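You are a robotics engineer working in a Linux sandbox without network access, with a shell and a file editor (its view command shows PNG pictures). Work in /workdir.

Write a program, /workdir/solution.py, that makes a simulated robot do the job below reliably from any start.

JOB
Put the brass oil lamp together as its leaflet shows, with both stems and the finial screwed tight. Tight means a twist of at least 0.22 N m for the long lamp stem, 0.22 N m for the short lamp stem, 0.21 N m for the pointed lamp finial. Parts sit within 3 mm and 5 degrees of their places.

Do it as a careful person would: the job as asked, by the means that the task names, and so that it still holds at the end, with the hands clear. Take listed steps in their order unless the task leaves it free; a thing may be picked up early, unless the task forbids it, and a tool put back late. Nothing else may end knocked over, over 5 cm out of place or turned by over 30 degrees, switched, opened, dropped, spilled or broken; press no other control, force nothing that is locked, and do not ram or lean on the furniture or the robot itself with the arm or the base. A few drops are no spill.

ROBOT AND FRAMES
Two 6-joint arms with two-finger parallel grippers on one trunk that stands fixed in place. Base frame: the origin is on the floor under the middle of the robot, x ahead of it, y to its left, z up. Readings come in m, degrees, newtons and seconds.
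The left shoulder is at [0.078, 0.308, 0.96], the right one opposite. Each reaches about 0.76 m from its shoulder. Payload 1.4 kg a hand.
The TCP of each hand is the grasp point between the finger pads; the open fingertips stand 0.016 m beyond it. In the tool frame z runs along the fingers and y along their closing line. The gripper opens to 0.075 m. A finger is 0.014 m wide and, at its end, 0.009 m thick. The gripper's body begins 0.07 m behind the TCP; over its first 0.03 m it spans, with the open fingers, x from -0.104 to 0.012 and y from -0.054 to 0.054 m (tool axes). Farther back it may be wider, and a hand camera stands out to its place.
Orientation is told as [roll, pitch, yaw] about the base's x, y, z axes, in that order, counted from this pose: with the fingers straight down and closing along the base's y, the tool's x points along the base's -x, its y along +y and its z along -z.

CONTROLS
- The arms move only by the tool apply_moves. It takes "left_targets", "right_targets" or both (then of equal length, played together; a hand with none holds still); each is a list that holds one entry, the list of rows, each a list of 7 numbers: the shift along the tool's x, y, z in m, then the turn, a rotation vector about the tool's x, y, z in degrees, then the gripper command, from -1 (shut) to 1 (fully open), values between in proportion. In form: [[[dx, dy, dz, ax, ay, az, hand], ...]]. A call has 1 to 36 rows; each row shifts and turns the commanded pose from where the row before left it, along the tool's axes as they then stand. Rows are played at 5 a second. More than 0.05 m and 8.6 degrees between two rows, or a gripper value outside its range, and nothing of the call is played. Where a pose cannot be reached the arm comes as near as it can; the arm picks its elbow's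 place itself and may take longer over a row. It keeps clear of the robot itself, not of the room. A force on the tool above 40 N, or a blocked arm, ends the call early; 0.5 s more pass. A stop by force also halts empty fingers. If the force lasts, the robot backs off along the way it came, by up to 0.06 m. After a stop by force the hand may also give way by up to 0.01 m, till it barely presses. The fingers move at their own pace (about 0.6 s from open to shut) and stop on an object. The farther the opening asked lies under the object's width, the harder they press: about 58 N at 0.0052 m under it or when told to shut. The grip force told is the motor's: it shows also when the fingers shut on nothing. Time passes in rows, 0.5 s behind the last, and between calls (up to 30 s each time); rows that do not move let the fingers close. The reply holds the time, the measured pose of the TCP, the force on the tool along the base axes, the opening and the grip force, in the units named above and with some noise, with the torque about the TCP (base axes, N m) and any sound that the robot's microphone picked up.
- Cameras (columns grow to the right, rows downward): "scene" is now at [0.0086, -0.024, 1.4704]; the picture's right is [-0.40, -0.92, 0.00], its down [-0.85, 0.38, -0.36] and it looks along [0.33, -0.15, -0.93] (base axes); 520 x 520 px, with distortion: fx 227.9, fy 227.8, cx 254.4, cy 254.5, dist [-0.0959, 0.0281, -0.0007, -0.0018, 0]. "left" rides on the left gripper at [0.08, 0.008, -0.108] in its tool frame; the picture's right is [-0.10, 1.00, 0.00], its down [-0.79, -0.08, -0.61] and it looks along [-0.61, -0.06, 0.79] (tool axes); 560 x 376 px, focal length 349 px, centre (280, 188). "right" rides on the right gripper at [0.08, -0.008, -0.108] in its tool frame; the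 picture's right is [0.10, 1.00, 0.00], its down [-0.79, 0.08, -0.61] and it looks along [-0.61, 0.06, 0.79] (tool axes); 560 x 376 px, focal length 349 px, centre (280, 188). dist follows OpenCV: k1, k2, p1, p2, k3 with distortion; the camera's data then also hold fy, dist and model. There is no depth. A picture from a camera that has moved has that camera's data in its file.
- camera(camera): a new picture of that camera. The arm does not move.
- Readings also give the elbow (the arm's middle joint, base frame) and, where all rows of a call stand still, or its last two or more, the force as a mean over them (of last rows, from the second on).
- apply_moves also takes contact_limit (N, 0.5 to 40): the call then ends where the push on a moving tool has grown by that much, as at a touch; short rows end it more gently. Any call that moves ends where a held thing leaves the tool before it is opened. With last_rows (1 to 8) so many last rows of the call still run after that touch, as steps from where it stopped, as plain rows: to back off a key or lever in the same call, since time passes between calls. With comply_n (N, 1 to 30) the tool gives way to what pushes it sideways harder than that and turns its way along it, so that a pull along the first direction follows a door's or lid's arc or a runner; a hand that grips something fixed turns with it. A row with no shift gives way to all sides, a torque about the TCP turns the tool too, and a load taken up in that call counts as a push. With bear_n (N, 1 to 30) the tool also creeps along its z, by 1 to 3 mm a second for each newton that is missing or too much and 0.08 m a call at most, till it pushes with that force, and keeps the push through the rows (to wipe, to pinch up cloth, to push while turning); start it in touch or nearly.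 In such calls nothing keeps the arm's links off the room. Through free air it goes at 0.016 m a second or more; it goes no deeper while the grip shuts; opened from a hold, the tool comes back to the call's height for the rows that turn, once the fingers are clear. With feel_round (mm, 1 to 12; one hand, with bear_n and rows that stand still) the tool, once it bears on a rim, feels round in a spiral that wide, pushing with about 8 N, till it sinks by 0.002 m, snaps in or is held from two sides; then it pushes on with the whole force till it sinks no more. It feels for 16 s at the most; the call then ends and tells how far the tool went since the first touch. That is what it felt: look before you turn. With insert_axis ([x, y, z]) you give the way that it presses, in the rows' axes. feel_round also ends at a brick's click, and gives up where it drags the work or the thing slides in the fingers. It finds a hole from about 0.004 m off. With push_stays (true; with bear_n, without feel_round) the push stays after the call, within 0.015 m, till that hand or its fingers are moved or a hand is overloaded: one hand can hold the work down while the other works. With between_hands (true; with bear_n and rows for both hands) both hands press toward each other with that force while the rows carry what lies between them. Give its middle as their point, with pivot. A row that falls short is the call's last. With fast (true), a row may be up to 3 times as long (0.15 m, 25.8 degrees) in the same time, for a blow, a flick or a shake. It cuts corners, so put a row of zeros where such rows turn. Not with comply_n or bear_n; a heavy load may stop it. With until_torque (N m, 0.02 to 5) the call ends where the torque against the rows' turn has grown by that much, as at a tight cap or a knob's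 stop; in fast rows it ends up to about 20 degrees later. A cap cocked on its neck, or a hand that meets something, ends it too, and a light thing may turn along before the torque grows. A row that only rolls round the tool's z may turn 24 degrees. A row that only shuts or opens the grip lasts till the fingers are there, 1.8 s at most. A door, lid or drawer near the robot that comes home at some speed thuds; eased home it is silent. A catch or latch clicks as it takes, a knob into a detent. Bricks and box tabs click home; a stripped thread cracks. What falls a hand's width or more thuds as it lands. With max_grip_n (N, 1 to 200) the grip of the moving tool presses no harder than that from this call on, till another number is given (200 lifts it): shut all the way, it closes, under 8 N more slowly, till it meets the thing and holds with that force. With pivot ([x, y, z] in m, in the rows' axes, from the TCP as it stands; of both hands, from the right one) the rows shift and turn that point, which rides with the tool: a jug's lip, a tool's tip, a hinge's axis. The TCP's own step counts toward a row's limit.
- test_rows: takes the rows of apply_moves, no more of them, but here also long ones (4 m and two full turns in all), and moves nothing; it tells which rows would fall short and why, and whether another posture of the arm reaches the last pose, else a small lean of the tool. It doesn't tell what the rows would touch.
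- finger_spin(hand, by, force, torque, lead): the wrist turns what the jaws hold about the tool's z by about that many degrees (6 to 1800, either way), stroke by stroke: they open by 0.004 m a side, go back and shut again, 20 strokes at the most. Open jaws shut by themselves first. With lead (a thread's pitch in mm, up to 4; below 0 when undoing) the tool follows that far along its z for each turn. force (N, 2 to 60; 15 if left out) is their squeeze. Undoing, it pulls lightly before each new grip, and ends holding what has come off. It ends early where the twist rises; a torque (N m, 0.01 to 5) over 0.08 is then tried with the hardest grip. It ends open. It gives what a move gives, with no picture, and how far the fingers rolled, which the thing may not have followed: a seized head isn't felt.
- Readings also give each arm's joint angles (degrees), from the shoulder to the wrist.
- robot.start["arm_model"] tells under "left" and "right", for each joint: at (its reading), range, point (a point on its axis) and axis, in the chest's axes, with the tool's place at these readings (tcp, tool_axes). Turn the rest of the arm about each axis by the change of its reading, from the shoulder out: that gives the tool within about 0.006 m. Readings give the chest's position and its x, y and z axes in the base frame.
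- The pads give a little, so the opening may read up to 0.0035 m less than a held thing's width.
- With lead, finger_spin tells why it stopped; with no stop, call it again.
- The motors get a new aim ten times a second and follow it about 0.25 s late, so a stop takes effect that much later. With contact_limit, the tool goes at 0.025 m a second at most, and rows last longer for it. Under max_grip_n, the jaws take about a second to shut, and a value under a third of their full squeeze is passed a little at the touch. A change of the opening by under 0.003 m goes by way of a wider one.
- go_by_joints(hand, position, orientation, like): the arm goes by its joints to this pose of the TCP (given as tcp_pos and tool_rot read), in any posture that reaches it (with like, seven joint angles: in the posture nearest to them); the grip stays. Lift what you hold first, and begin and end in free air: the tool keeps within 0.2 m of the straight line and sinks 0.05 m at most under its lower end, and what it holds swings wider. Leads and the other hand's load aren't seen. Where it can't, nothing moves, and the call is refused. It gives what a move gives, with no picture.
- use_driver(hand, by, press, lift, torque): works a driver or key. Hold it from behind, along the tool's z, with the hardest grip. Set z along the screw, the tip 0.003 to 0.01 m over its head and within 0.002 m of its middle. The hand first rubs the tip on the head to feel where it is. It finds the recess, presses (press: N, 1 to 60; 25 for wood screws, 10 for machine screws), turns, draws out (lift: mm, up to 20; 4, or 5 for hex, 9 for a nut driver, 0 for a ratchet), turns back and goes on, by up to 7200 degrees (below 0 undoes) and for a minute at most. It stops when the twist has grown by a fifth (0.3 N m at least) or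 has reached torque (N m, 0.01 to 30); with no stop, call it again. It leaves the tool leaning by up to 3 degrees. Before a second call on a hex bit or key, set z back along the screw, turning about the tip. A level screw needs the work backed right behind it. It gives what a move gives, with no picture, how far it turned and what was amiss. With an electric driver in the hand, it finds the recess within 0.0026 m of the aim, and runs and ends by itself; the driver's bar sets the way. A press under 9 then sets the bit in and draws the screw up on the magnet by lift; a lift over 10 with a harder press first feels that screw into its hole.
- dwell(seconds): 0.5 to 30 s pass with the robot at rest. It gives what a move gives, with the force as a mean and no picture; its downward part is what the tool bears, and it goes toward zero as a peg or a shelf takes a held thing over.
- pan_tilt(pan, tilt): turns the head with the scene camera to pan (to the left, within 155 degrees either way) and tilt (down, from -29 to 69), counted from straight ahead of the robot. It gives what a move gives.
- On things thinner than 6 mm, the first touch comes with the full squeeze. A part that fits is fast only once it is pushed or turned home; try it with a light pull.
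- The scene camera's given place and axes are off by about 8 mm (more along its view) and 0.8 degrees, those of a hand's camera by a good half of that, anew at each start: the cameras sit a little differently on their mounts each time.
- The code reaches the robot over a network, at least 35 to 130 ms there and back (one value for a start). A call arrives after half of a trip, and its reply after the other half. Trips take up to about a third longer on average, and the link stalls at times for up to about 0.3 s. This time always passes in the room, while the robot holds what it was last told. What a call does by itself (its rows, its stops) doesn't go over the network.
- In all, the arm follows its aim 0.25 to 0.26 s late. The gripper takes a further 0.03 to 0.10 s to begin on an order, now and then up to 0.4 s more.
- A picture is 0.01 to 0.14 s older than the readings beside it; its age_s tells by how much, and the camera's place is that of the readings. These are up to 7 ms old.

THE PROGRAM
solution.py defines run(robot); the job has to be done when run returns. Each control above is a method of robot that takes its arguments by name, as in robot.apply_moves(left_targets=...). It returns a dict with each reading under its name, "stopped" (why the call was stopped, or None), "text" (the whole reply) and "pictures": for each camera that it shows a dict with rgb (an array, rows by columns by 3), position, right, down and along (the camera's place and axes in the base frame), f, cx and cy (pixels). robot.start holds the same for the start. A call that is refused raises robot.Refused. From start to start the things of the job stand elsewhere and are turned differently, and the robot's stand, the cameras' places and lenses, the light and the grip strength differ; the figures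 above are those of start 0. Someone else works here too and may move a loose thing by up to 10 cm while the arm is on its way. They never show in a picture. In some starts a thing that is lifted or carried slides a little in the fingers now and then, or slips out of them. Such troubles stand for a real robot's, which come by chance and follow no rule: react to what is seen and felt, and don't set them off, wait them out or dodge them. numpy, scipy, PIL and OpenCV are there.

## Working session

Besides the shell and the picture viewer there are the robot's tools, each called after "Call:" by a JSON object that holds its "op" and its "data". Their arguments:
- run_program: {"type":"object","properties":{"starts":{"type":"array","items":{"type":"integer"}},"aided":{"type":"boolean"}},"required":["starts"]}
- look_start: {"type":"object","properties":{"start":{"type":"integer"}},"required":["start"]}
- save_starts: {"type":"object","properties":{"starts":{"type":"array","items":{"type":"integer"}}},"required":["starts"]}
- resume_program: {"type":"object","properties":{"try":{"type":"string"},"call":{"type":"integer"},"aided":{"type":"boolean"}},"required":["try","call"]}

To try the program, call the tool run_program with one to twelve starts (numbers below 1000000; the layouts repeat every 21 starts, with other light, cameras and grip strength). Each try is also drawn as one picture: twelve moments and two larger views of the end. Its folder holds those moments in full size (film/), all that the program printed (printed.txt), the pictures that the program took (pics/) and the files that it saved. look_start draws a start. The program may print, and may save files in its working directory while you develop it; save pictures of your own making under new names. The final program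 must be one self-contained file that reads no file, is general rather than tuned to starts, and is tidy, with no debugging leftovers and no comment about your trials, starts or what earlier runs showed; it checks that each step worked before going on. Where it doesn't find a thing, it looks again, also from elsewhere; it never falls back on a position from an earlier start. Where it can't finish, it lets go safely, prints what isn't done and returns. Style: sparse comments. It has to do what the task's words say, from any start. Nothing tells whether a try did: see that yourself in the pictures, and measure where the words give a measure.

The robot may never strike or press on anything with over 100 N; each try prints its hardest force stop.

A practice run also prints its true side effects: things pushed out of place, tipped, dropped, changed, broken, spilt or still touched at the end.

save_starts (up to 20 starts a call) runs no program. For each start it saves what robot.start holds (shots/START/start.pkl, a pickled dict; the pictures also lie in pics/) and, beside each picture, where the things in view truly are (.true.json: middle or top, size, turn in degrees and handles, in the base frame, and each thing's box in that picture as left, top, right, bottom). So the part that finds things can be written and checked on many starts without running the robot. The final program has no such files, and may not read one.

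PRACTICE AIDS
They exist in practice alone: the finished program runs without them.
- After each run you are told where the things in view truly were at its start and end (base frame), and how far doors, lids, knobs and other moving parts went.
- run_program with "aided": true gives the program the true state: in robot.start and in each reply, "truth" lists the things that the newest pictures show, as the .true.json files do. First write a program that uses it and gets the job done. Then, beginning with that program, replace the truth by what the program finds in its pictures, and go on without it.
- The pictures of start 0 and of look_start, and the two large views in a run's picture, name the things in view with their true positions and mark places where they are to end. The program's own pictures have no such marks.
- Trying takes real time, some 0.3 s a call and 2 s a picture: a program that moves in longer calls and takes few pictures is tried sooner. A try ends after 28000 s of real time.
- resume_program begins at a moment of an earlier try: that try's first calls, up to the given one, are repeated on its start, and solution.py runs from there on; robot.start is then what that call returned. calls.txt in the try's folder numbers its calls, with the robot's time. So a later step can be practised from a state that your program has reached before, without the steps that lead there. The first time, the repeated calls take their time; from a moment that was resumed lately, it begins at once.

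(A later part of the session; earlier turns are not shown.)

View /workdir/dev/sheet0.png

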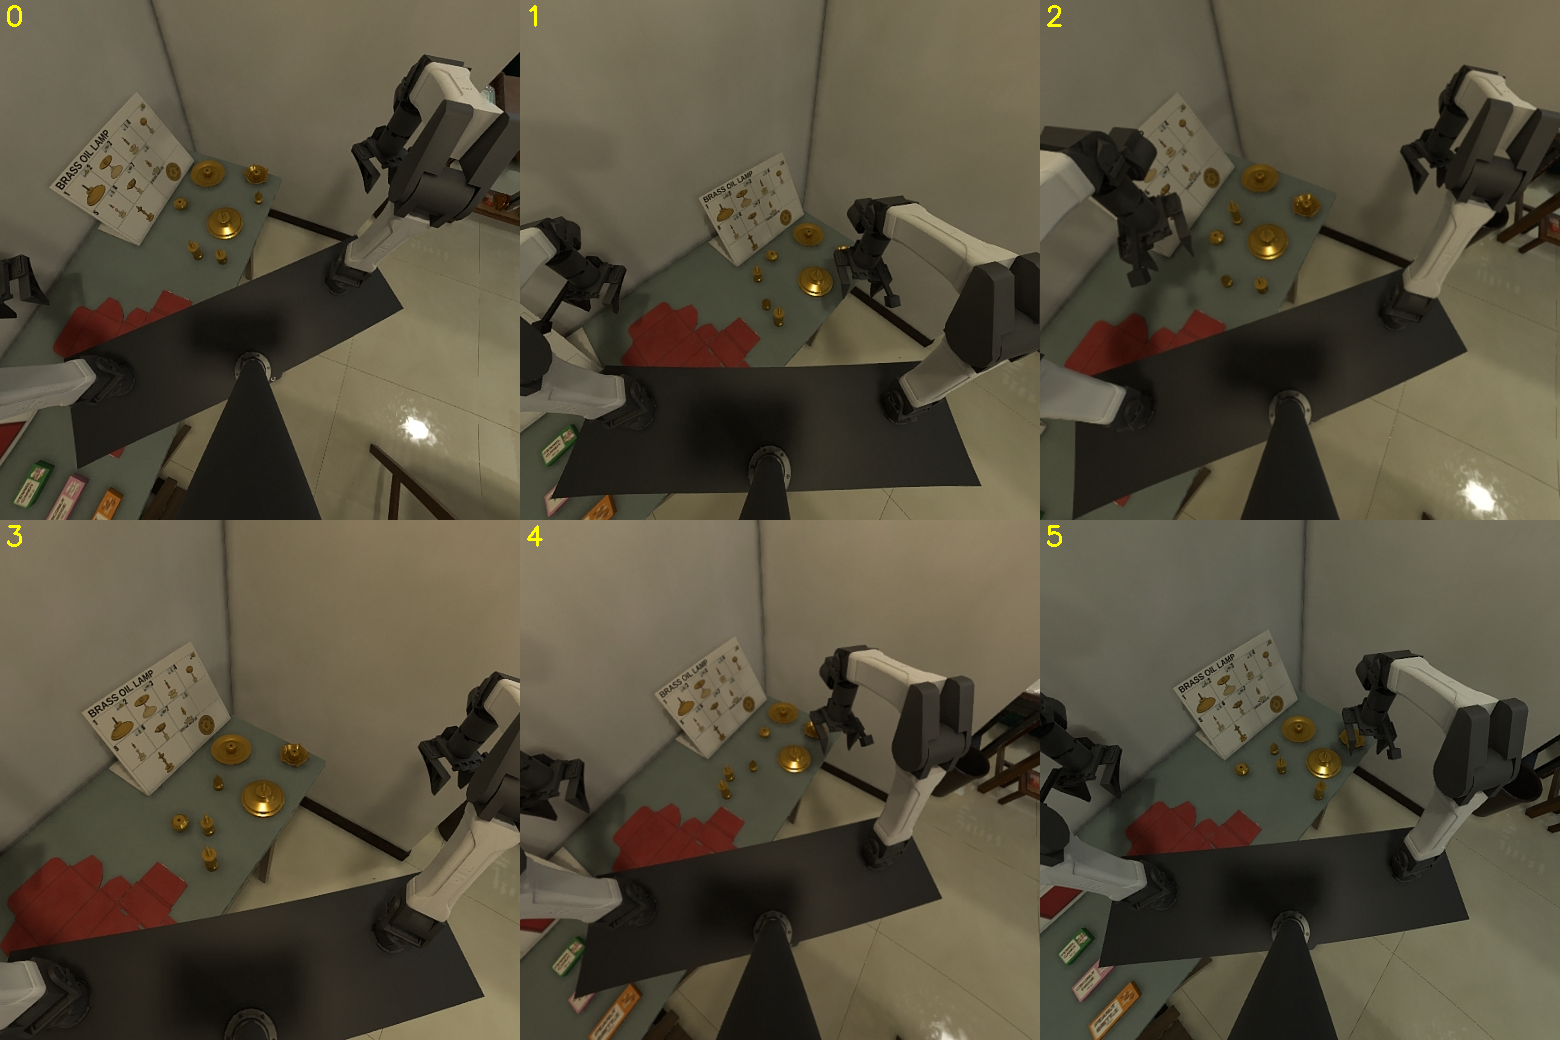

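View /workdir/dev/sheet1.png

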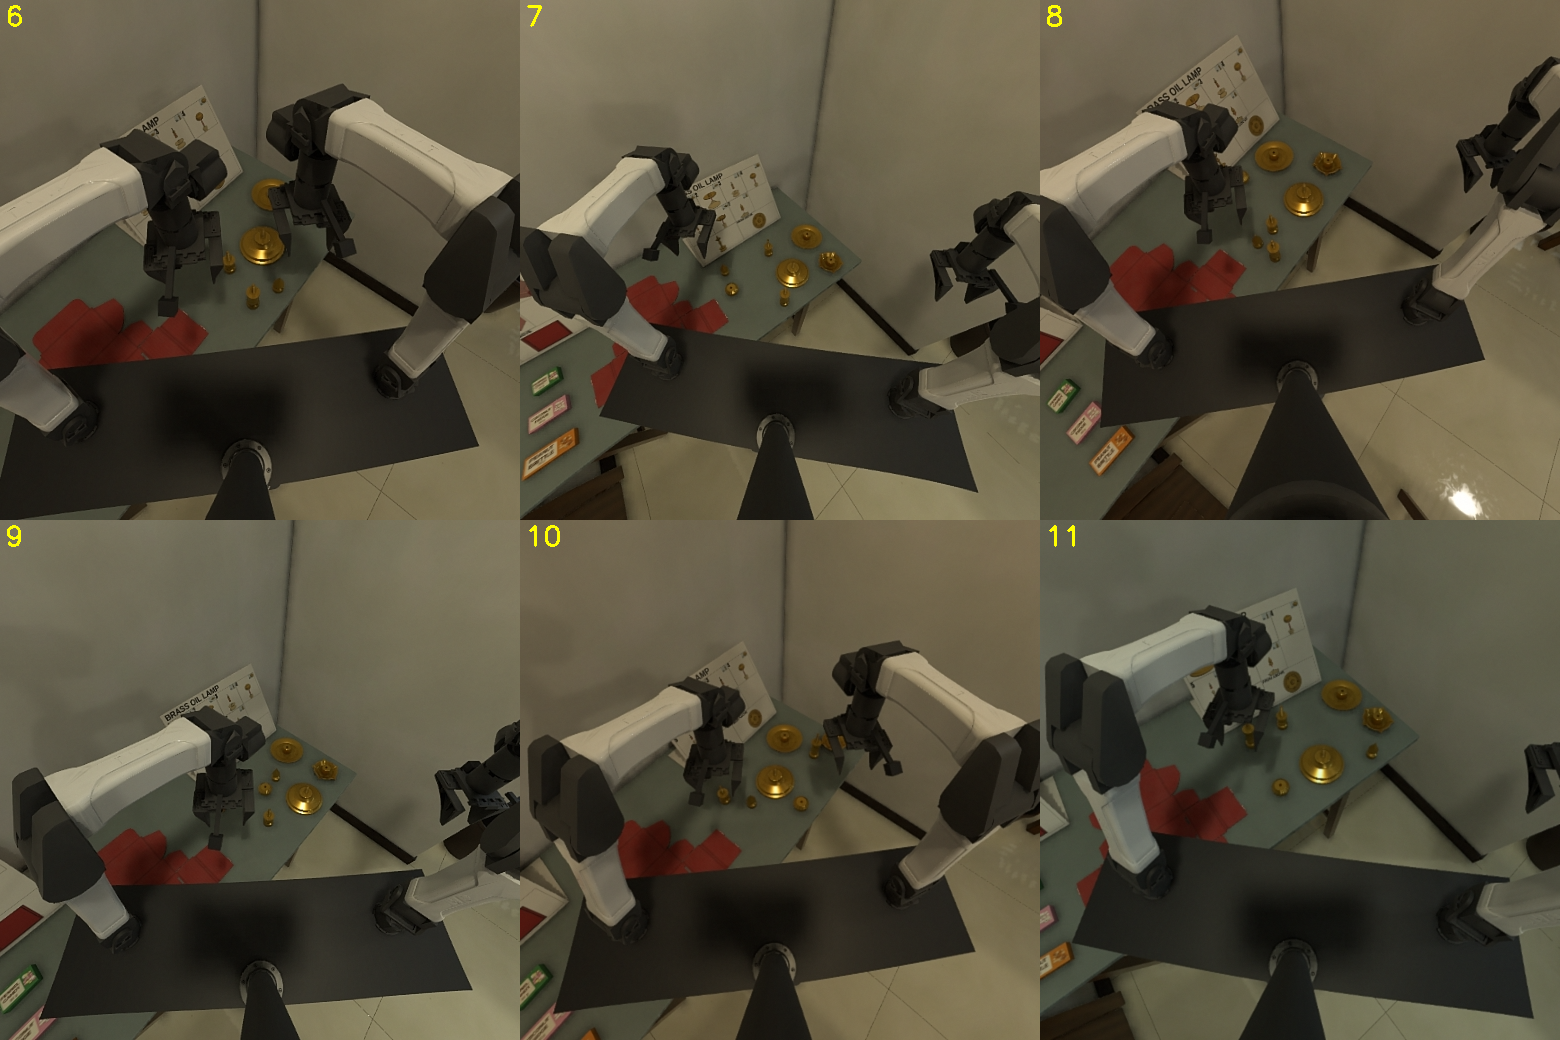

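```bash
cd /workdir; cat > dev/kin.py <<'E'
import numpy as np, pickle
from scipy.spatial.transform import Rotation as Rot
from scipy.optimize import least_squares
R0=np.diag([-1.,1.,-1.])
def rpy2R(r): return Rot.from_euler('xyz',r,degrees=True).as_matrix()@R0
def R2rpy(R): return Rot.from_matrix(R@R0.T).as_euler('xyz',degrees=True)
class Kin:
    def __init__(s,m,chest):
        s.at=np.array(m['at']);s.rng=np.array(m['range']);s.pt=np.array(m['point'])+chest;s.ax=np.array(m['axis'])
        s.tcp=np.array(m['tcp'])+chest; s.R=np.array(m['tool_axes']).T
        s.idx=[0,1,3,4,5,6]
    def fk(s,q):
        R=np.eye(3);t=np.zeros(3);pts=[]
        for i in s.idx:
            a=s.ax[i]/np.linalg.norm(s.ax[i])
            Ri=Rot.from_rotvec(a*np.radians(q[i]-s.at[i])).as_matrix()
            pts.append(R@s.pt[i]+t)
            t=t+R@(s.pt[i]-Ri@s.pt[i]);R=R@Ri
        return R@s.tcp+t,R@s.R,pts
    def ik(s,p,R,q0=None):
        q0=s.at.copy() if q0 is None else np.array(q0,float)
        def f(x):
            q=q0.copy();q[s.idx]=x
            pp,RR,_=s.fk(q)
            return np.r_[(pp-p)*1000,np.degrees(Rot.from_matrix(RR@R.T).as_rotvec())*2]
        lo,hi=s.rng[s.idx].T
        r=least_squares(f,np.clip(q0[s.idx],lo+.1,hi-.1),bounds=(lo,hi))
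        q=q0.copy();q[s.idx]=r.x
        return q,np.linalg.norm(r.fun)
if __name__=='__main__':
    d=pickle.load(open('shots/0/start.pkl','rb'))
    k=Kin(d['arm_model']['right'],np.array(d['chest position']))
    np.set_printoptions(precision=1,suppress=True,linewidth=150)
    for z in (0.745,0.80,0.88,0.95,1.0,1.05,1.1):
        print('z',z)
        for r in (0.25,0.3,0.35,0.4,0.45,0.5,0.55,0.6,0.65,0.7,0.75):
            q,e=k.ik(np.array([0.06+r,-0.3,z]),rpy2R([0,0,0]))
            print('  r',r,q,round(e,1))
E
python3 dev/kin.py
```

```text
z 0.745
  r 0.25 [ -0.   28.9   0.  129.4  21.6  90.   -0. ] 0.0
  r 0.3 [ -0.   36.1   0.  115.8  28.1  90.   -0. ] 0.0
  r 0.35 [ -0.   43.9   0.  100.7  35.4  90.   -0. ] 0.0
  r 0.4 [-0.  52.8  0.  83.1 44.1 90.  -0. ] 0.0
  r 0.45 [-0.  64.3  0.  60.1 55.6 90.  -0. ] 0.0
  r 0.5 [-0.  87.1  0.  13.8 77.5 90.  -0. ] 3.6
  r 0.55 [-0.  86.8  0.  13.8 68.1 90.  -0. ] 25.0
  r 0.6 [-0.  87.3  0.  13.8 58.  90.  -0. ] 46.2
  r 0.65 [-0.  88.5  0.  13.8 47.3 90.  -0. ] 67.9
  r 0.7 [-0.  90.2  0.  13.8 36.  90.  -0. ] 90.8
  r 0.75 [-0.  92.4  0.  13.8 24.7 90.  -0. ] 115.8
z 0.8
  r 0.25 [ -0.   19.2   0.  126.7  34.2  90.   -0. ] 0.0
  r 0.3 [ -0.   27.9   0.  113.2  38.9  90.   -0. ] 0.0
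  r 0.35 [-0.  36.8  0.  98.2 45.  90.  -0. ] 0.0
  r 0.4 [-0.  46.8  0.  80.4 52.8 90.  -0. ] 0.0
  r 0.45 [-0.  59.5  0.  56.5 64.  90.  -0. ] 0.0
  r 0.5 [-0.  80.9  0.  13.8 82.6 90.  -0. ] 6.1
  r 0.55 [-0.  80.8  0.  13.8 73.  90.  -0. ] 27.5
  r 0.6 [-0.  81.5  0.  13.8 62.8 90.  -0. ] 48.5
  r 0.65 [-0.  82.8  0.  13.8 52.  90.  -0. ] 69.8
  r 0.7 [-0.  84.8  0.  13.8 40.6 90.  -0. ] 91.9
  r 0.75 [-0.  87.2  0.  13.8 29.  90.  -0. ] 115.9
z 0.88
  r 0.25 [ -0.    9.2   0.  117.9  52.8  90.   -0. ] 0.0
  r 0.3 [ -0.   19.4   0.  104.9  55.7  90.   -0. ] 0.0
  r 0.35 [-0.  29.8  0.  89.7 60.4 90.  -0. ] 0.0
  r 0.4 [-0.  41.4  0.  70.9 67.7 90.  -0. ] 0.0
  r 0.45 [-0.  57.4  0.  42.2 80.4 90.  -0. ] 0.0
  r 0.5 [-0.  71.7  0.  13.8 88.  90.  -0. ] 14.6
  r 0.55 [-0.  72.1  0.  13.8 78.1 90.  -0. ] 35.6
  r 0.6 [-0.  73.2  0.  13.8 67.7 90.  -0. ] 56.0
  r 0.65 [-0.  74.9  0.  13.8 56.8 90.  -0. ] 76.4
  r 0.7 [-0.  77.2  0.  13.8 45.4 90.  -0. ] 97.6
  r 0.75 [-0.  79.9  0.  13.8 33.7 90.  -0. ] 120.4
z 0.95
  r 0.25 [ -0.    5.2   0.  106.   68.8  90.   -0. ] 0.0
  r 0.3 [-0.  16.   0.  93.1 70.9 90.  -0. ] 0.0
  r 0.35 [-0.  27.5  0.  77.2 75.4 90.  -0. ] 0.0
  r 0.4 [-0.  41.2  0.  55.4 83.4 90.  -0. ] 0.0
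  r 0.45 [-0.  52.6  0.  34.9 88.  90.  -0. ] 9.8
  r 0.5 [-0.  61.4  0.  18.5 88.  90.  -0. ] 26.9
  r 0.55 [-0.  64.6  0.  13.8 80.6 90.  -0. ] 46.8
  r 0.6 [-0.  66.1  0.  13.8 70.1 90.  -0. ] 66.3
  r 0.65 [-0.  68.2  0.  13.8 59.1 90.  -0. ] 85.9
  r 0.7 [-0.  70.9  0.  13.8 47.7 90.  -0. ] 106.2
  r 0.75 [-0.  73.9  0.  13.8 36.  90.  -0. ] 128.0
z 1.0
  r 0.25 [-0.   4.8  0.  95.  80.2 90.  -0. ] 0.0
  r 0.3 [-0.  16.1  0.  81.6 82.3 90.  -0. ] 0.0
  r 0.35 [-0.  28.6  0.  64.  87.4 90.  -0. ] 0.0
  r 0.4 [-0.  37.5  0.  50.  88.  90.  -0. ] 9.7
  r 0.45 [-0.  46.   0.  35.6 88.  90.  -0. ] 22.5
  r 0.5 [-0.  55.2  0.  19.6 88.  90.  -0. ] 38.2
  r 0.55 [-0.  59.4  0.  13.8 81.2 90.  -0. ] 57.0
  r 0.6 [-0.  61.3  0.  13.8 70.7 90.  -0. ] 75.7
  r 0.65 [-0.  63.7  0.  13.8 59.7 90.  -0. ] 94.6
  r 0.7 [-0.  66.6  0.  13.8 48.4 90.  -0. ] 114.2
  r 0.75 [-0.  69.9  0.  13.8 36.7 90.  -0. ] 135.4
z 1.05
  r 0.25 [-0.   3.5  0.  85.1 88.  90.  -0. ] 7.5
  r 0.3 [-0.  13.3  0.  73.8 88.  90.  -0. ] 10.6
  r 0.35 [-0.  22.5  0.  61.8 88.  90.  -0. ] 16.8
  r 0.4 [-0.  31.4  0.  48.8 88.  90.  -0. ] 25.5
  r 0.45 [-0.  40.5  0.  34.6 88.  90.  -0. ] 36.8
  r 0.5 [-0.  50.   0.  18.9 88.  90.  -0. ] 51.3
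  r 0.55 [-0.  54.3  0.  13.8 80.9 90.  -0. ] 69.0
  r 0.6 [-0.  56.6  0.  13.8 70.3 90.  -0. ] 86.7
  r 0.65 [-0.  59.4  0.  13.8 59.4 90.  -0. ] 104.8
  r 0.7 [-0.  62.6  0.  13.8 48.1 90.  -0. ] 123.7
  r 0.75 [-0.  66.1  0.  13.8 36.6 90.  -0. ] 144.2
z 1.1
  r 0.25 [-0.  -2.3  0.  80.9 88.  90.  -0. ] 29.8
  r 0.3 [-0.   7.7  0.  70.2 88.  90.  -0. ] 30.8
  r 0.35 [-0.  17.3  0.  58.5 88.  90.  -0. ] 35.1
  r 0.4 [-0.  26.6  0.  45.8 88.  90.  -0. ] 42.2
  r 0.45 [-0.  36.1  0.  31.9 88.  90.  -0. ] 52.3
  r 0.5 [-0.  45.8  0.  16.5 88.  90.  -0. ] 65.9
  r 0.55 [-0.  49.5  0.  13.8 79.6 90.  -0. ] 82.5
  r 0.6 [-0.  52.3  0.  13.8 69.1 90.  -0. ] 99.1
  r 0.65 [-0.  55.4  0.  13.8 58.3 90.  -0. ] 116.3
  r 0.7 [-0.  58.9  0.  13.8 47.1 90.  -0. ] 134.5
  r 0.75 [-0.  62.6  0.  13.8 35.7 90.  -0. ] 154.5
```

```bash
cd /workdir; cat > dev/cam.py <<'E'
import numpy as np, cv2
def rays(pic,uv):
    uv=np.atleast_2d(np.array(uv,float))
    K=np.array([[pic['f'],0,pic['cx']],[0,pic.get('fy',pic['f']),pic['cy']],[0,0,1]])
    n=cv2.undistortPoints(uv.reshape(-1,1,2),K,np.array(pic.get('dist',np.zeros(5)),float)).reshape(-1,2)
    return n[:,:1]*np.array(pic['right'])+n[:,1:]*np.array(pic['down'])+np.array(pic['along'])
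def on_plane(pic,uv,z):
    r=rays(pic,uv);p=np.array(pic['position'])
    return p+r*((z-p[2])/r[:,2:])
def project(pic,P):
    P=np.atleast_2d(P)-np.array(pic['position'])
    C=P@np.array([pic['right'],pic['down'],pic['along']]).T
    x,y=C[:,0]/C[:,2],C[:,1]/C[:,2]
    if 'dist' in pic:
        k1,k2,p1,p2,k3=pic['dist'];r2=x*x+y*y;g=1+k1*r2+k2*r2*r2+k3*r2**3
        x,y=x*g+2*p1*x*y+p2*(r2+2*x*x),y*g+p1*(r2+2*y*y)+2*p2*x*y
    return np.c_[x*pic['f']+pic['cx'],y*pic.get('fy',pic['f'])+pic['cy']]
E
cd dev; python3 -c "
from cam import *
import pickle
d=pickle.load(open('../shots/0/start.pkl','rb'));p=d['pictures']['scene']
print(on_plane(p,[(138,245),(193,160),(97,226),(283,180),(193,148),(215,310)],0.73))
for z in (0.9,0.95,1.0): print(z,on_plane(p,[(50,185),(138,92)],z))
im=p['rgb'][80:290,40:300,::-1]
cv2.imwrite('v.png',cv2.resize(im,None,fx=4,fy=4,interpolation=cv2.INTER_CUBIC))
"
```

```text
[[ 0.47538001  0.23128708  0.73      ]
 [ 0.77292891 -0.07451733  0.73      ]
 [ 0.62087273  0.36377194  0.73      ]
 [ 0.52168956 -0.37617764  0.73      ]
 [ 0.84012324 -0.0953455   0.73      ]
 [ 0.14789555  0.05269834  0.73      ]]
0.9 [[0.70537321 0.40222952 0.9       ]
 [1.04588061 0.03286978 0.9       ]]
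0.95 [[0.64429562 0.36486719 0.95      ]
 [0.95495489 0.0278847  0.95      ]]
1.0 [[0.58321802 0.32750485 1.        ]
 [0.86402917 0.02289962 1.        ]]
```

View /workdir/dev/v.png

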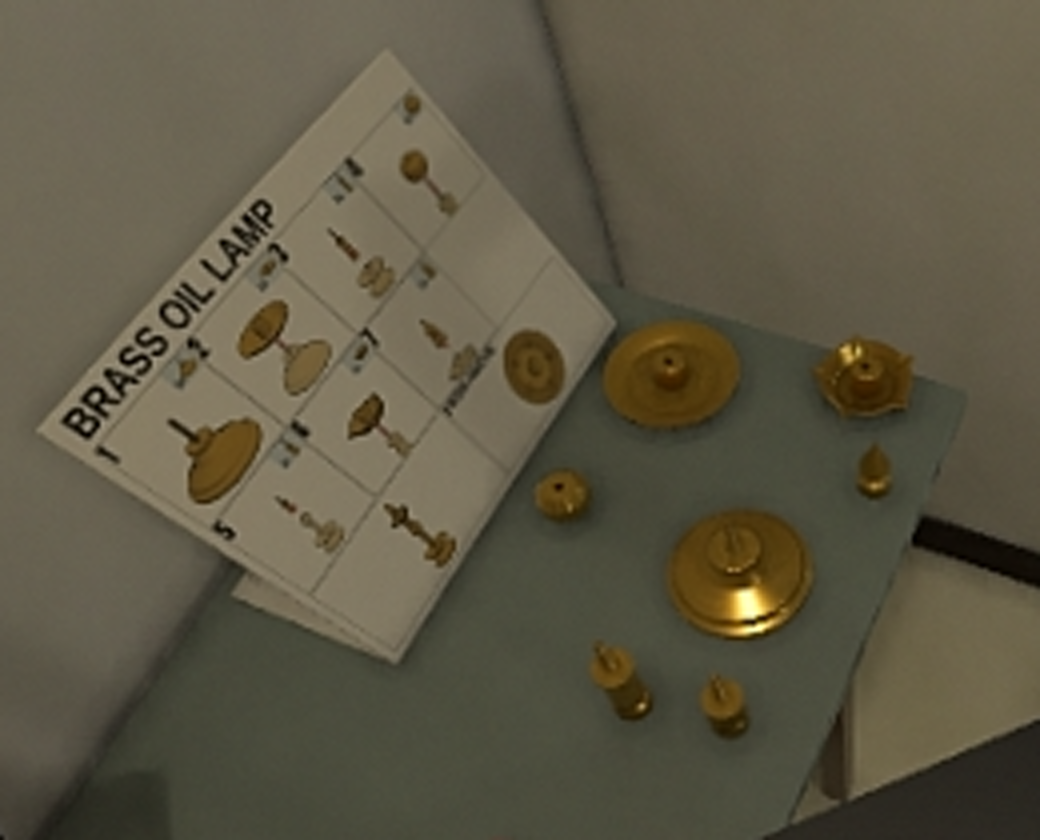

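```bash
cd /workdir; cat > solution.py <<'E'
import numpy as np, pickle
from scipy.spatial.transform import Rotation as Rot
R0=np.diag([-1.,1.,-1.])
def run(robot):
    print([m for m in dir(robot) if not m.startswith('_')])
    log=[]
    def go(hand,p,rpy,cam=True):
        try:
            r=robot.go_by_joints(hand=hand,position=list(p),orientation=list(rpy))
        except robot.Refused as e:
            print('refused',e);return
        print('GO',hand,p,rpy);print(r['text'])
        if cam:
            r=robot.camera(camera=hand);log.append(r)
    go('left',(0.42,0.05,0.98),(0,-30,25))
    go('left',(0.52,0.04,0.95),(0,-32,40))
    go('left',(0.50,0.10,0.93),(0,-32,40))
    go('left',(0.3,0.4,0.98),(0,0,0),False)
    go('right',(0.50,-0.10,0.97),(0,-32,42))
    go('right',(0.56,-0.02,0.97),(0,-35,44))
    go('right',(0.62,-0.08,0.97),(0,-38,44))
    go('right',(0.56,-0.02,0.90),(0,-35,44))
    go('right',(0.62,-0.08,0.88),(0,-38,44))
    r=robot.apply_moves(right_targets=[[[0,0,-0.01,0,0,0,1]]*3]);print(r['text']);print(r.keys(),r['pictures'].keys())
    r=robot.test_rows(right_targets=[[[0,0,0.3,0,0,0,1]]]);print(r)
    r=robot.pan_tilt(pan=0,tilt=50);print(r['text']);print(r.keys(),r['pictures'].keys())
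E
```

```text
(no output)
```

Call:
{"op": "run_program", "data": {"starts": [0], "aided": true}}

```text
start 0: the program ran to its end; ended at 12 s after 18 calls; force stops 0; side effects: none; picture: runs/003_start0/film.png
truly, at the start (base frame, m): lamp foot middle [0.428, -0.098, 0.773], turned -47.0 degrees; round drip dish middle [0.667, -0.116, 0.744], turned -44.0 degrees; ribbed lamp bead middle [0.567, 0.025, 0.745], turned 0.0 degrees; spouted oil dish middle [0.574, -0.291, 0.745], turned -67.0 degrees; long lamp stem middle [0.349, 0.032, 0.79], turned 133.0 degrees; short lamp stem middle [0.3, -0.039, 0.777], turned -137.0 degrees; pointed lamp finial middle [0.468, -0.249, 0.762], turned 125.0 degrees; red sweet box tuck flap middle [0.271, 0.49, 0.731], turned to -0.0 degrees (shut 90.0, open 0.0); red sweet box lid middle [0.21, 0.429, 0.731], turned to -0.0 degrees (shut 90.0, open 0.0); red sweet box right lid wing middle [0.285, 0.354, 0.731], turned to 0.0 degrees (shut 90.0, open 0.0); red sweet box back wall middle [0.146, 0.365, 0.731], turned to -0.0 degrees (shut 90.0, open 0.0); red sweet box right back ear middle [0.227, 0.282, 0.731], turned to 0.0 degrees (shut 90.0, open 0.0); red sweet box right outer wall middle [0.17, 0.211, 0.731], turned to -0.0 degrees (shut 90.0, open 0.0); red sweet box right wall top middle [0.196, 0.186, 0.731], turned to 0.0 degrees (shut 90.0, open 0.0); red sweet box right inner wall middle [0.221, 0.161, 0.731], turned to 0.0 degrees (shut 90.0, open 0.0); red sweet box left inner wall middle [-0.058, 0.44, 0.731], turned to 0.0 degrees (shut 90.0, open 0.0)
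truly, at the end (base frame, m): lamp foot middle [0.428, -0.098, 0.773], turned -47.0 degrees; round drip dish middle [0.667, -0.116, 0.744], turned -44.0 degrees; ribbed lamp bead middle [0.567, 0.025, 0.745], turned 0.0 degrees; spouted oil dish middle [0.574, -0.291, 0.745], turned -67.0 degrees; long lamp stem middle [0.349, 0.032, 0.79], turned 133.0 degrees; short lamp stem middle [0.3, -0.039, 0.777], turned -137.0 degrees; pointed lamp finial middle [0.468, -0.249, 0.762], turned 125.0 degrees; leaflet middle [0.682, 0.131, 0.863], turned -46.0 degrees; red sweet box right lid wing middle [0.285, 0.354, 0.731], turned to 0.0 degrees (shut 90.0, open 0.0); red sweet box tuck flap middle [0.271, 0.49, 0.731], turned to -0.0 degrees (shut 90.0, open 0.0); red sweet box lid middle [0.21, 0.429, 0.731], turned to -0.0 degrees (shut 90.0, open 0.0); red sweet box right back ear middle [0.227, 0.282, 0.731], turned to 0.0 degrees (shut 90.0, open 0.0); red sweet box back wall middle [0.146, 0.365, 0.731], turned to -0.0 degrees (shut 90.0, open 0.0); red sweet box right outer wall middle [0.17, 0.211, 0.731], turned to -0.0 degrees (shut 90.0, open 0.0); red sweet box right wall top middle [0.196, 0.186, 0.731], turned to 0.0 degrees (shut 90.0, open 0.0); red sweet box right inner wall middle [0.221, 0.161, 0.731], turned to 0.0 degrees (shut 90.0, open 0.0)
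truly, parts that move: red sweet box tuck flap turns from 90 (shut) to 0 (open) degrees: -0 at the start, -0 to -0 on the way, -0 at the end; red sweet box lid turns from 90 (shut) to 0 (open) degrees: -0 at the start, -0 to -0 on the way, -0 at the end; red sweet box right lid wing turns from 90 (shut) to 0 (open) degrees: 0 at the start, 0 to 0 on the way, 0 at the end; red sweet box back wall turns from 90 (shut) to 0 (open) degrees: -0 at the start, -0 to -0 on the way, -0 at the end; red sweet box right back ear turns from 90 (shut) to 0 (open) degrees: 0 at the start, 0 to 0 on the way, 0 at the end; red sweet box right outer wall turns from 90 (shut) to 0 (open) degrees: -0 at the start, -0 to -0 on the way, -0 at the end; red sweet box right wall top turns from 90 (shut) to 0 (open) degrees: 0 at the start, 0 to 0 on the way, 0 at the end; red sweet box right inner wall turns from 90 (shut) to 0 (open) degrees: 0 at the start, 0 to 0 on the way, 0 at the end
1, 0.49, 0.731], 'handles': [[0.285, 0.505, 0.731]], 'moves': 'turns', 'axis': [0.71, -0.71, 0.0], 'pivot': [0.25, 0.469, 0.731], 'now': -0.0, 'shut_open': [90.0, 0.0]}, {'name': 'red sweet box lid', 'centre': [0.21, 0.429, 0.731], 'moves': 'turns', 'axis': [0.71, -0.71, 0.0], 'pivot': [0.169, 0.388, 0.731], 'now': -0.0, 'shut_open': [90.0, 0.0]}, {'name': 'red sweet box right back ear', 'centre': [0.227, 0.282, 0.731], 'handles': [[0.239, 0.265, 0.731]], 'moves': 'turns', 'axis': [-0.71, -0.71, 0.0], 'pivot': [0.21, 0.302, 0.731], 'now': 0.0, 'shut_open': [90.0, 0.0]}, {'name': 'red sweet box back wall', 'centre': [0.146, 0.365, 0.731], 'moves': 'turns', 'axis': [0.71, -0.71, 0.0], 'pivot': [0.123, 0.342, 0.731], 'now': -0.0, 'shut_open': [90.0, 0.0]}, {'name': 'red sweet box right outer wall', 'centre': [0.17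, 0.211, 0.731], 'moves': 'turns', 'axis': [-0.71, -0.71, 0.0], 'pivot': [0.147, 0.235, 0.731], 'now': -0.0, 'shut_open': [90.0, 0.0]}, {'name': 'red sweet box right wall top', 'centre': [0.196, 0.186, 0.731], 'moves': 'turns', 'axis': [-0.71, -0.71, 0.0], 'pivot': [0.193, 0.189, 0.731], 'now': 0.0, 'shut_open': [90.0, 0.0]}, {'name': 'red sweet box right inner wall', 'centre': [0.221, 0.161, 0.731], 'handles': [[0.238, 0.144, 0.731]], 'moves': 'turns', 'axis': [-0.71, -0.71, 0.0], 'pivot': [0.198, 0.184, 0.731], 'now': 0.0, 'shut_open': [90.0, 0.0]}], 'pictures': {}}
time_s: 11.9
left_tcp_pos: [0.3002, 0.4008, 0.9797]
left_tool_rot: [0.3, 0.0, 0.2]
left_force: [1.4, 0.1, 0.5]
left_moment: [0.06, 0.01, 0.01]
left_opening: 0.0748
left_grasp_force: 0.1
left_joint angles: [-19.4, 6.3, 0.0, 98.1, 75.5, 90.3, -19.2]
left_elbow: [0.1079, 0.3157, 1.2222]
right_tcp_pos: [0.609, -0.0935, 0.9021]
right_tool_rot: [-0.2, -37.8, 43.6]
right_force: [7.3, 3.2, 1.0]
right_moment: [0.02, 0.01, -0.04]
right_opening: 0.075
right_grasp_force: 0.2
right_joint angles: [17.8, 52.8, 0.0, 50.6, 41.5, 74.7, -20.9]
right_elbow: [0.2803, -0.2305, 1.1208]
chest position: [0.0001, 0.0001, 0.9599]
chest axes: [[1.0, 0.0, 0.0], [0.0, 1.0, 0.0], [0.0, 0.0, 1.0]]
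head pan, tilt: [0.0, 50.1]
dict_keys(['stopped', 'text', 'time_s', 'left_tcp_pos', 'left_tool_rot', 'left_force', 'left_moment', 'left_opening', 'left_grasp_force', 'left_joint angles', 'left_elbow', 'right_tcp_pos', 'right_tool_rot', 'right_force', 'right_moment', 'right_opening', 'right_grasp_force', 'right_joint angles', 'right_elbow', 'chest position', 'chest axes', 'head pan, tilt', 'truth', 'pictures']) dict_keys([])
```

```bash
cd /workdir; ls runs/003_start0 runs/003_start0/pics; cat runs/003_start0/calls.txt | cut -c1-200; grep -v "^left_\|^chest\|^head" runs/003_start0/printed.txt | cut -c1-600 | tail -75
```

```text
runs/003_start0:
calls.txt
film
film.png
pics
printed.txt
solution.py

runs/003_start0/pics:
000_left.json
000_left.png
000_right.json
000_right.png
000_scene.json
000_scene.png
002_left.json
002_left.png
005_left.json
005_left.png
009_right.json
009_right.png
011_right.json
011_right.png
014_right.json
014_right.png
016_right.json
016_right.png
1 1.5 s go_by_joints
2 1.6 s camera
3 2.6 s go_by_joints
4 2.7 s camera
5 4.0 s go_by_joints
6 5.6 s go_by_joints
7 5.6 s camera
8 7.0 s go_by_joints
9 7.0 s camera
10 8.2 s go_by_joints
11 8.2 s camera
12 9.1 s go_by_joints
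13 9.2 s camera
14 10.4 s apply_moves
15 10.5 s test_rows
16 11.9 s pan_tilt
right_joint angles: [-41.9, 3.4, 0.0, 99.1, 77.3, 90.5, -41.5]
right_elbow: [0.086, -0.3229, 1.2214]
GO left (0.3, 0.4, 0.98) (0, 0, 0)
time_s: 4.0
right_tcp_pos: [0.2301, -0.4934, 0.9892]
right_tool_rot: [-0.5, 0.2, -0.3]
right_force: [0.5, -0.1, -0.8]
right_moment: [0.07, -0.02, -0.01]
right_opening: 0.075
right_grasp_force: 0.0
right_joint angles: [-41.8, 3.4, 0.0, 99.1, 77.3, 90.5, -41.5]
right_elbow: [0.086, -0.3229, 1.2214]
GO right (0.5, -0.1, 0.97) (0, -32, 42)
time_s: 5.6
right_tcp_pos: [0.4996, -0.1011, 0.9711]
right_tool_rot: [-0.3, -31.9, 42.1]
right_force: [-1.7, -0.7, 0.9]
right_moment: [-0.08, 0.01, 0.01]
right_opening: 0.075
right_grasp_force: 0.1
right_joint angles: [22.4, 28.1, 0.0, 74.2, 47.2, 80.0, -16.9]
right_elbow: [0.194, -0.2453, 1.1926]
GO right (0.56, -0.02, 0.97) (0, -35, 44)
time_s: 7.0
right_tcp_pos: [0.5596, -0.02, 0.9688]
right_tool_rot: [0.1, -34.9, 44.3]
right_force: [8.4, 4.9, 0.9]
right_moment: [-0.02, 0.07, 0.06]
right_opening: 0.075
right_grasp_force: 0.0
right_joint angles: [27.5, 54.8, 0.0, 30.6, 60.9, 80.4, -13.9]
right_elbow: [0.2692, -0.1929, 1.1147]
refused it found no way there; nothing moved
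GO right (0.56, -0.02, 0.9) (0, -35, 44)
time_s: 8.2
right_tcp_pos: [0.5591, -0.0198, 0.8977]
right_tool_rot: [0.1, -34.7, 44.2]
right_force: [9.3, 4.5, 1.8]
right_moment: [-0.06, 0.03, 0.05]
right_opening: 0.075
right_grasp_force: 0.1
right_joint angles: [27.6, 50.4, 0.0, 55.1, 41.0, 80.5, -13.8]
right_elbow: [0.2581, -0.1978, 1.1261]
GO right (0.62, -0.08, 0.88) (0, -38, 44)
time_s: 9.1
right_tcp_pos: [0.6204, -0.0799, 0.8822]
right_tool_rot: [-0.4, -38.1, 43.8]
right_force: [-12.5, -3.6, -1.5]
right_moment: [0.02, -0.05, -0.1]
right_opening: 0.075
right_grasp_force: 0.2
right_joint angles: [18.8, 58.1, 0.0, 45.5, 40.9, 75.3, -20.0]
right_elbow: [0.2888, -0.2222, 1.103]
time_s: 10.4
right_tcp_pos: [0.609, -0.0935, 0.9021]
right_tool_rot: [-0.2, -37.8, 43.6]
right_force: [9.2, 2.7, 1.0]
right_moment: [0.0, -0.02, -0.07]
right_opening: 0.075
right_grasp_force: 0.1
right_joint angles: [17.8, 52.8, 0.0, 50.6, 41.5, 74.7, -20.9]
right_elbow: [0.2793, -0.2286, 1.1192]
right joints allow a turn about the tool's z of: [140.0, -90.0]
dict_keys(['stopped', 'text', 'time_s', 'left_tcp_pos', 'left_tool_rot', 'left_force', 'left_moment', 'left_opening', 'left_grasp_force', 'left_joint angles', 'left_elbow', 'right_tcp_pos', 'right_tool_rot', 'right_force', 'right_moment', 'right_opening', 'right_grasp_force', 'right_joint angles', 'right_elbow', "right joints allow a turn about the tool's z of", 'chest position', 'chest axes', 'head pan, tilt', 'truth', 'pictures']) dict_keys([])
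{'stopped': None, 'text': 'right hand would fall short: row 1 (row 1: the arm is stretched; short by 0.211 m and 0.0 degrees; no clear posture reaches the last pose from here)', 'right hand would fall short': 'row 1 (row 1: the arm is stretched; short by 0.211 m and 0.0 degrees; no clear posture reaches the last pose from here)', 'truth': [{'name': 'lamp foot', 'centre': [0.428, -0.098, 0.773], 'size': [0.132, 0.132, 0.086], 'yaw': -47.0, 'tilt': 0, 'foot_top_z': [0.73, 0.816]}, {'name': 'round drip dish', 'centre': [0.667, -0.116, 0.744], 'size': [0.136, 0.136, 0.028], 'yaw': -44.0, 'tilt': 0
time_s: 11.9
right_tcp_pos: [0.609, -0.0935, 0.9021]
right_tool_rot: [-0.2, -37.8, 43.6]
right_force: [7.3, 3.2, 1.0]
right_moment: [0.02, 0.01, -0.04]
right_opening: 0.075
right_grasp_force: 0.2
right_joint angles: [17.8, 52.8, 0.0, 50.6, 41.5, 74.7, -20.9]
right_elbow: [0.2803, -0.2305, 1.1208]
dict_keys(['stopped', 'text', 'time_s', 'left_tcp_pos', 'left_tool_rot', 'left_force', 'left_moment', 'left_opening', 'left_grasp_force', 'left_joint angles', 'left_elbow', 'right_tcp_pos', 'right_tool_rot', 'right_force', 'right_moment', 'right_opening', 'right_grasp_force', 'right_joint angles', 'right_elbow', 'chest position', 'chest axes', 'head pan, tilt', 'truth', 'pictures']) dict_keys([])
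```

```bash
cd /workdir; head -3 runs/003_start0/printed.txt | cut -c1-400; cat > dev/mont.py <<'E'
import sys, cv2, numpy as np
def mont(files,cols=2,scale=1.0,rot=True,out='/workdir/dev/v.png',gain=1.0):
    ims=[]
    for f in files:
        im=cv2.imread(f) if isinstance(f,str) else f
        if rot and im.shape[0]!=im.shape[1]: im=cv2.rotate(im,cv2.ROTATE_180)
        im=cv2.resize(im,None,fx=scale,fy=scale,interpolation=cv2.INTER_CUBIC)
        im=np.clip(im*gain,0,255).astype(np.uint8)
        if isinstance(f,str): cv2.putText(im,f.split('/')[-1][:-4],(3,14),0,0.5,(0,255,255),1)
        ims.append(im)
    h=max(i.shape[0] for i in ims);w=max(i.shape[1] for i in ims)
    ims=[np.pad(i,((0,h-i.shape[0]),(0,w-i.shape[1]),(0,0))) for i in ims]
    while len(ims)%cols: ims.append(np.zeros_like(ims[0]))
    cv2.imwrite(out,np.vstack([np.hstack(ims[i:i+cols]) for i in range(0,len(ims),cols)]))
if __name__=='__main__':
    mont(sys.argv[3:],int(sys.argv[1]),float(sys.argv[2]),gain=1.4)
E
cd runs/003_start0/pics; python3 /workdir/dev/mont.py 2 1.5 005_left.png 011_right.png 014_right.png 016_right.png
```

```text
['Refused', 'start']
GO left (0.42, 0.05, 0.98) (0, -30, 25)
time_s: 1.5
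```

View /workdir/dev/v.png

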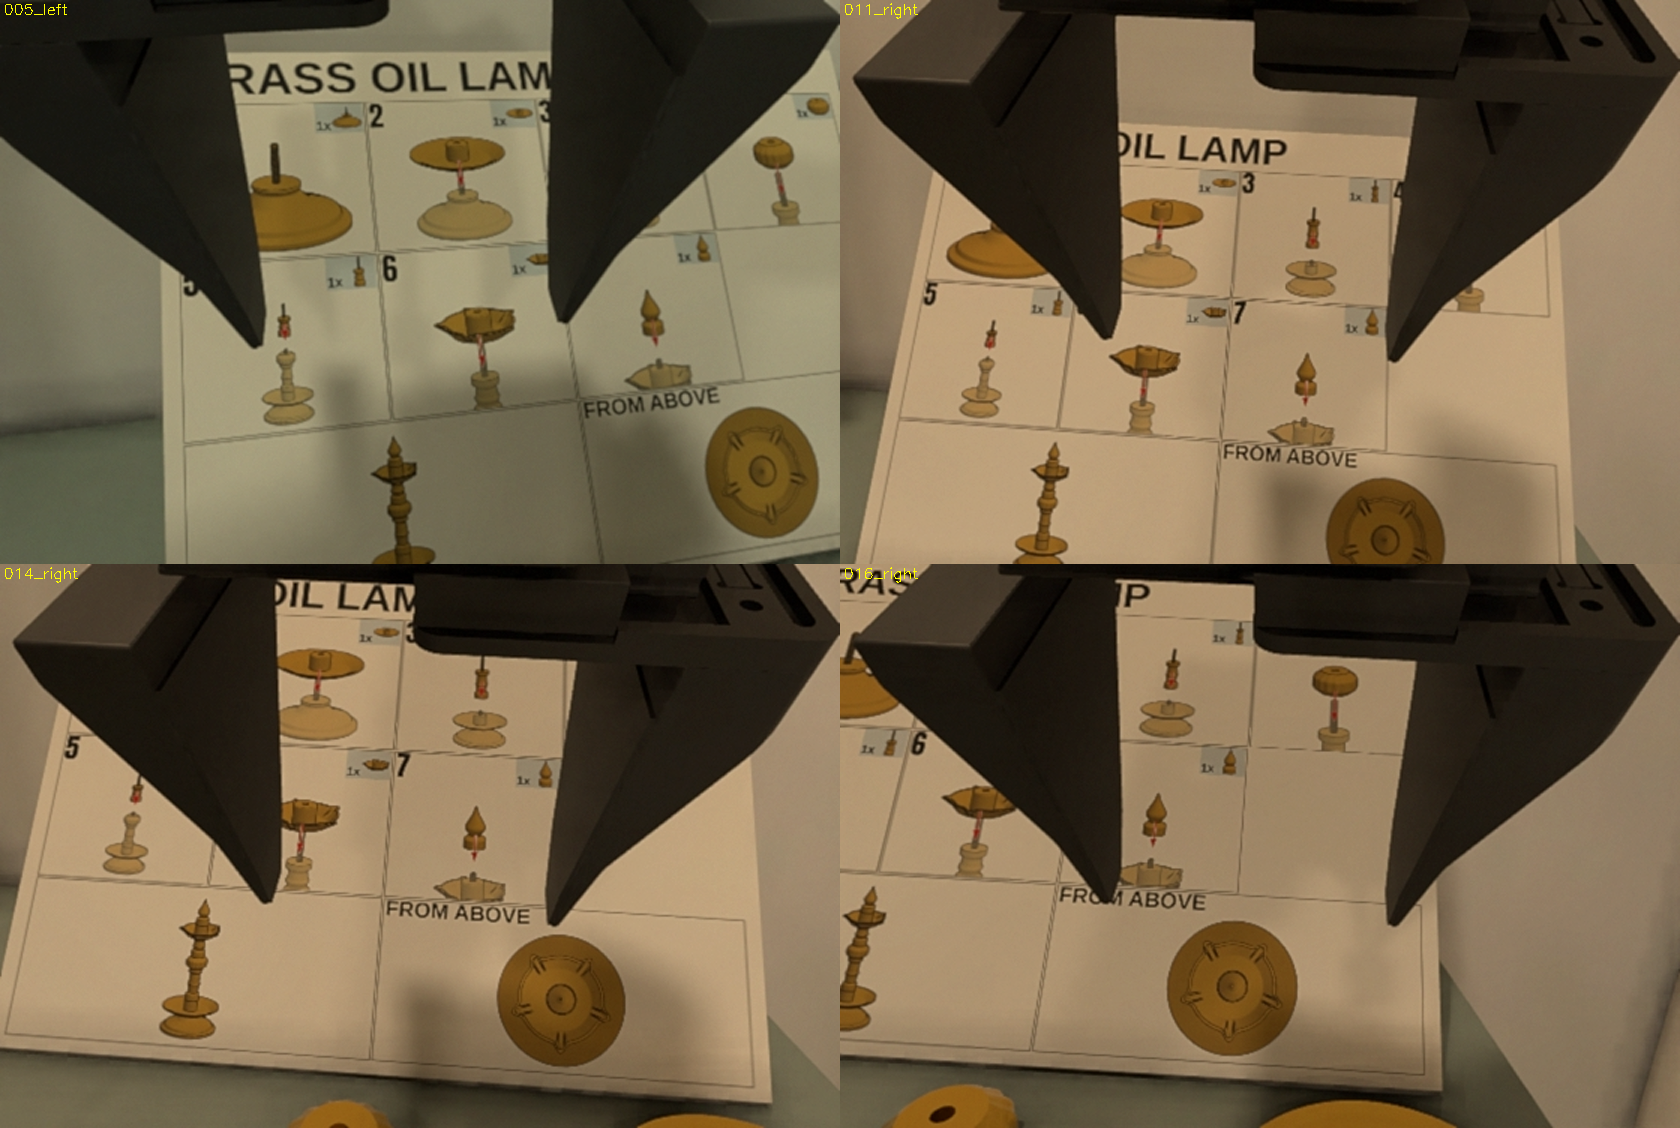

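```bash
cd /workdir; cat > solution.py <<'E'
import numpy as np, pickle
from scipy.spatial.transform import Rotation as Rot
R0=np.diag([-1.,1.,-1.])
def rpy2R(r): return Rot.from_euler('xyz',r,degrees=True).as_matrix()@R0
def run(robot):
    log=[]
    def go(hand,p,rpy,cam=True):
        try:
            r=robot.go_by_joints(hand=hand,position=[float(x) for x in p],orientation=[float(x) for x in rpy])
        except robot.Refused as e:
            print('refused',p,rpy,e);return
        print('GO',hand,np.round(p,3),rpy,r[hand+'_tcp_pos'],r[hand+'_joint angles'],r['stopped'])
        if cam:
            robot.dwell(seconds=0.5)
            r=robot.camera(camera=hand);log.append(r)
    def look(hand,t,yaw,pitch,d,cam=True):
        R=rpy2R([0,pitch,yaw])
        al=R@np.array([-0.61,0.06 if hand=='right' else -0.06,0.79])
        go(hand,np.array(t)-al*d,(0,pitch,yaw),cam)
    go('right',(0.30,-0.3,0.95),(0,-45,10),False)
    look('right',(0.468,-0.249,0.77),5,-42,0.035)
    look('right',(0.468,-0.249,0.80),5,-42,0.035,False)
    go('right',(0.40,-0.3,0.90),(0,-35,10),False)
    look('right',(0.574,-0.291,0.77),-5,-35,0.06)
    go('right',(0.50,-0.3,0.90),(0,-35,10),False)
    look('right',(0.574,-0.291,0.76),-5,-10,0.06)
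    go('right',(0.50,-0.3,0.90),(0,-35,10),False)
    look('right',(0.667,-0.116,0.76),25,-35,0.08)
    go('right',(0.50,-0.2,0.93),(0,-35,10),False)
    go('right',(0.33,-0.2,0.93),(0,-35,30),False)
    look('right',(0.428,-0.098,0.79),35,-45,0.09)
    look('right',(0.428,-0.098,0.81),35,-45,0.04)
    go('right',(0.30,-0.2,0.93),(0,-35,30),False)
    go('right',(0.25,-0.45,0.95),(0,0,0),False)
    go('left',(0.30,0.2,0.93),(0,-35,-30),False)
    look('left',(0.349,0.032,0.80),-50,-45,0.05)
    look('left',(0.349,0.032,0.83),-50,-45,0.04)
    go('left',(0.27,0.1,0.93),(0,-35,-50),False)
    look('left',(0.30,-0.039,0.79),-65,-45,0.04)
    go('left',(0.27,0.1,0.93),(0,-35,-50),False)
    go('left',(0.45,0.1,0.93),(0,-35,-30),False)
    look('left',(0.567,0.025,0.76),-28,-35,0.04)
    look('left',(0.567,0.025,0.76),-28,-20,0.05)
    pickle.dump(log,open('log.pkl','wb'))
E
```

```text
(no output)
```

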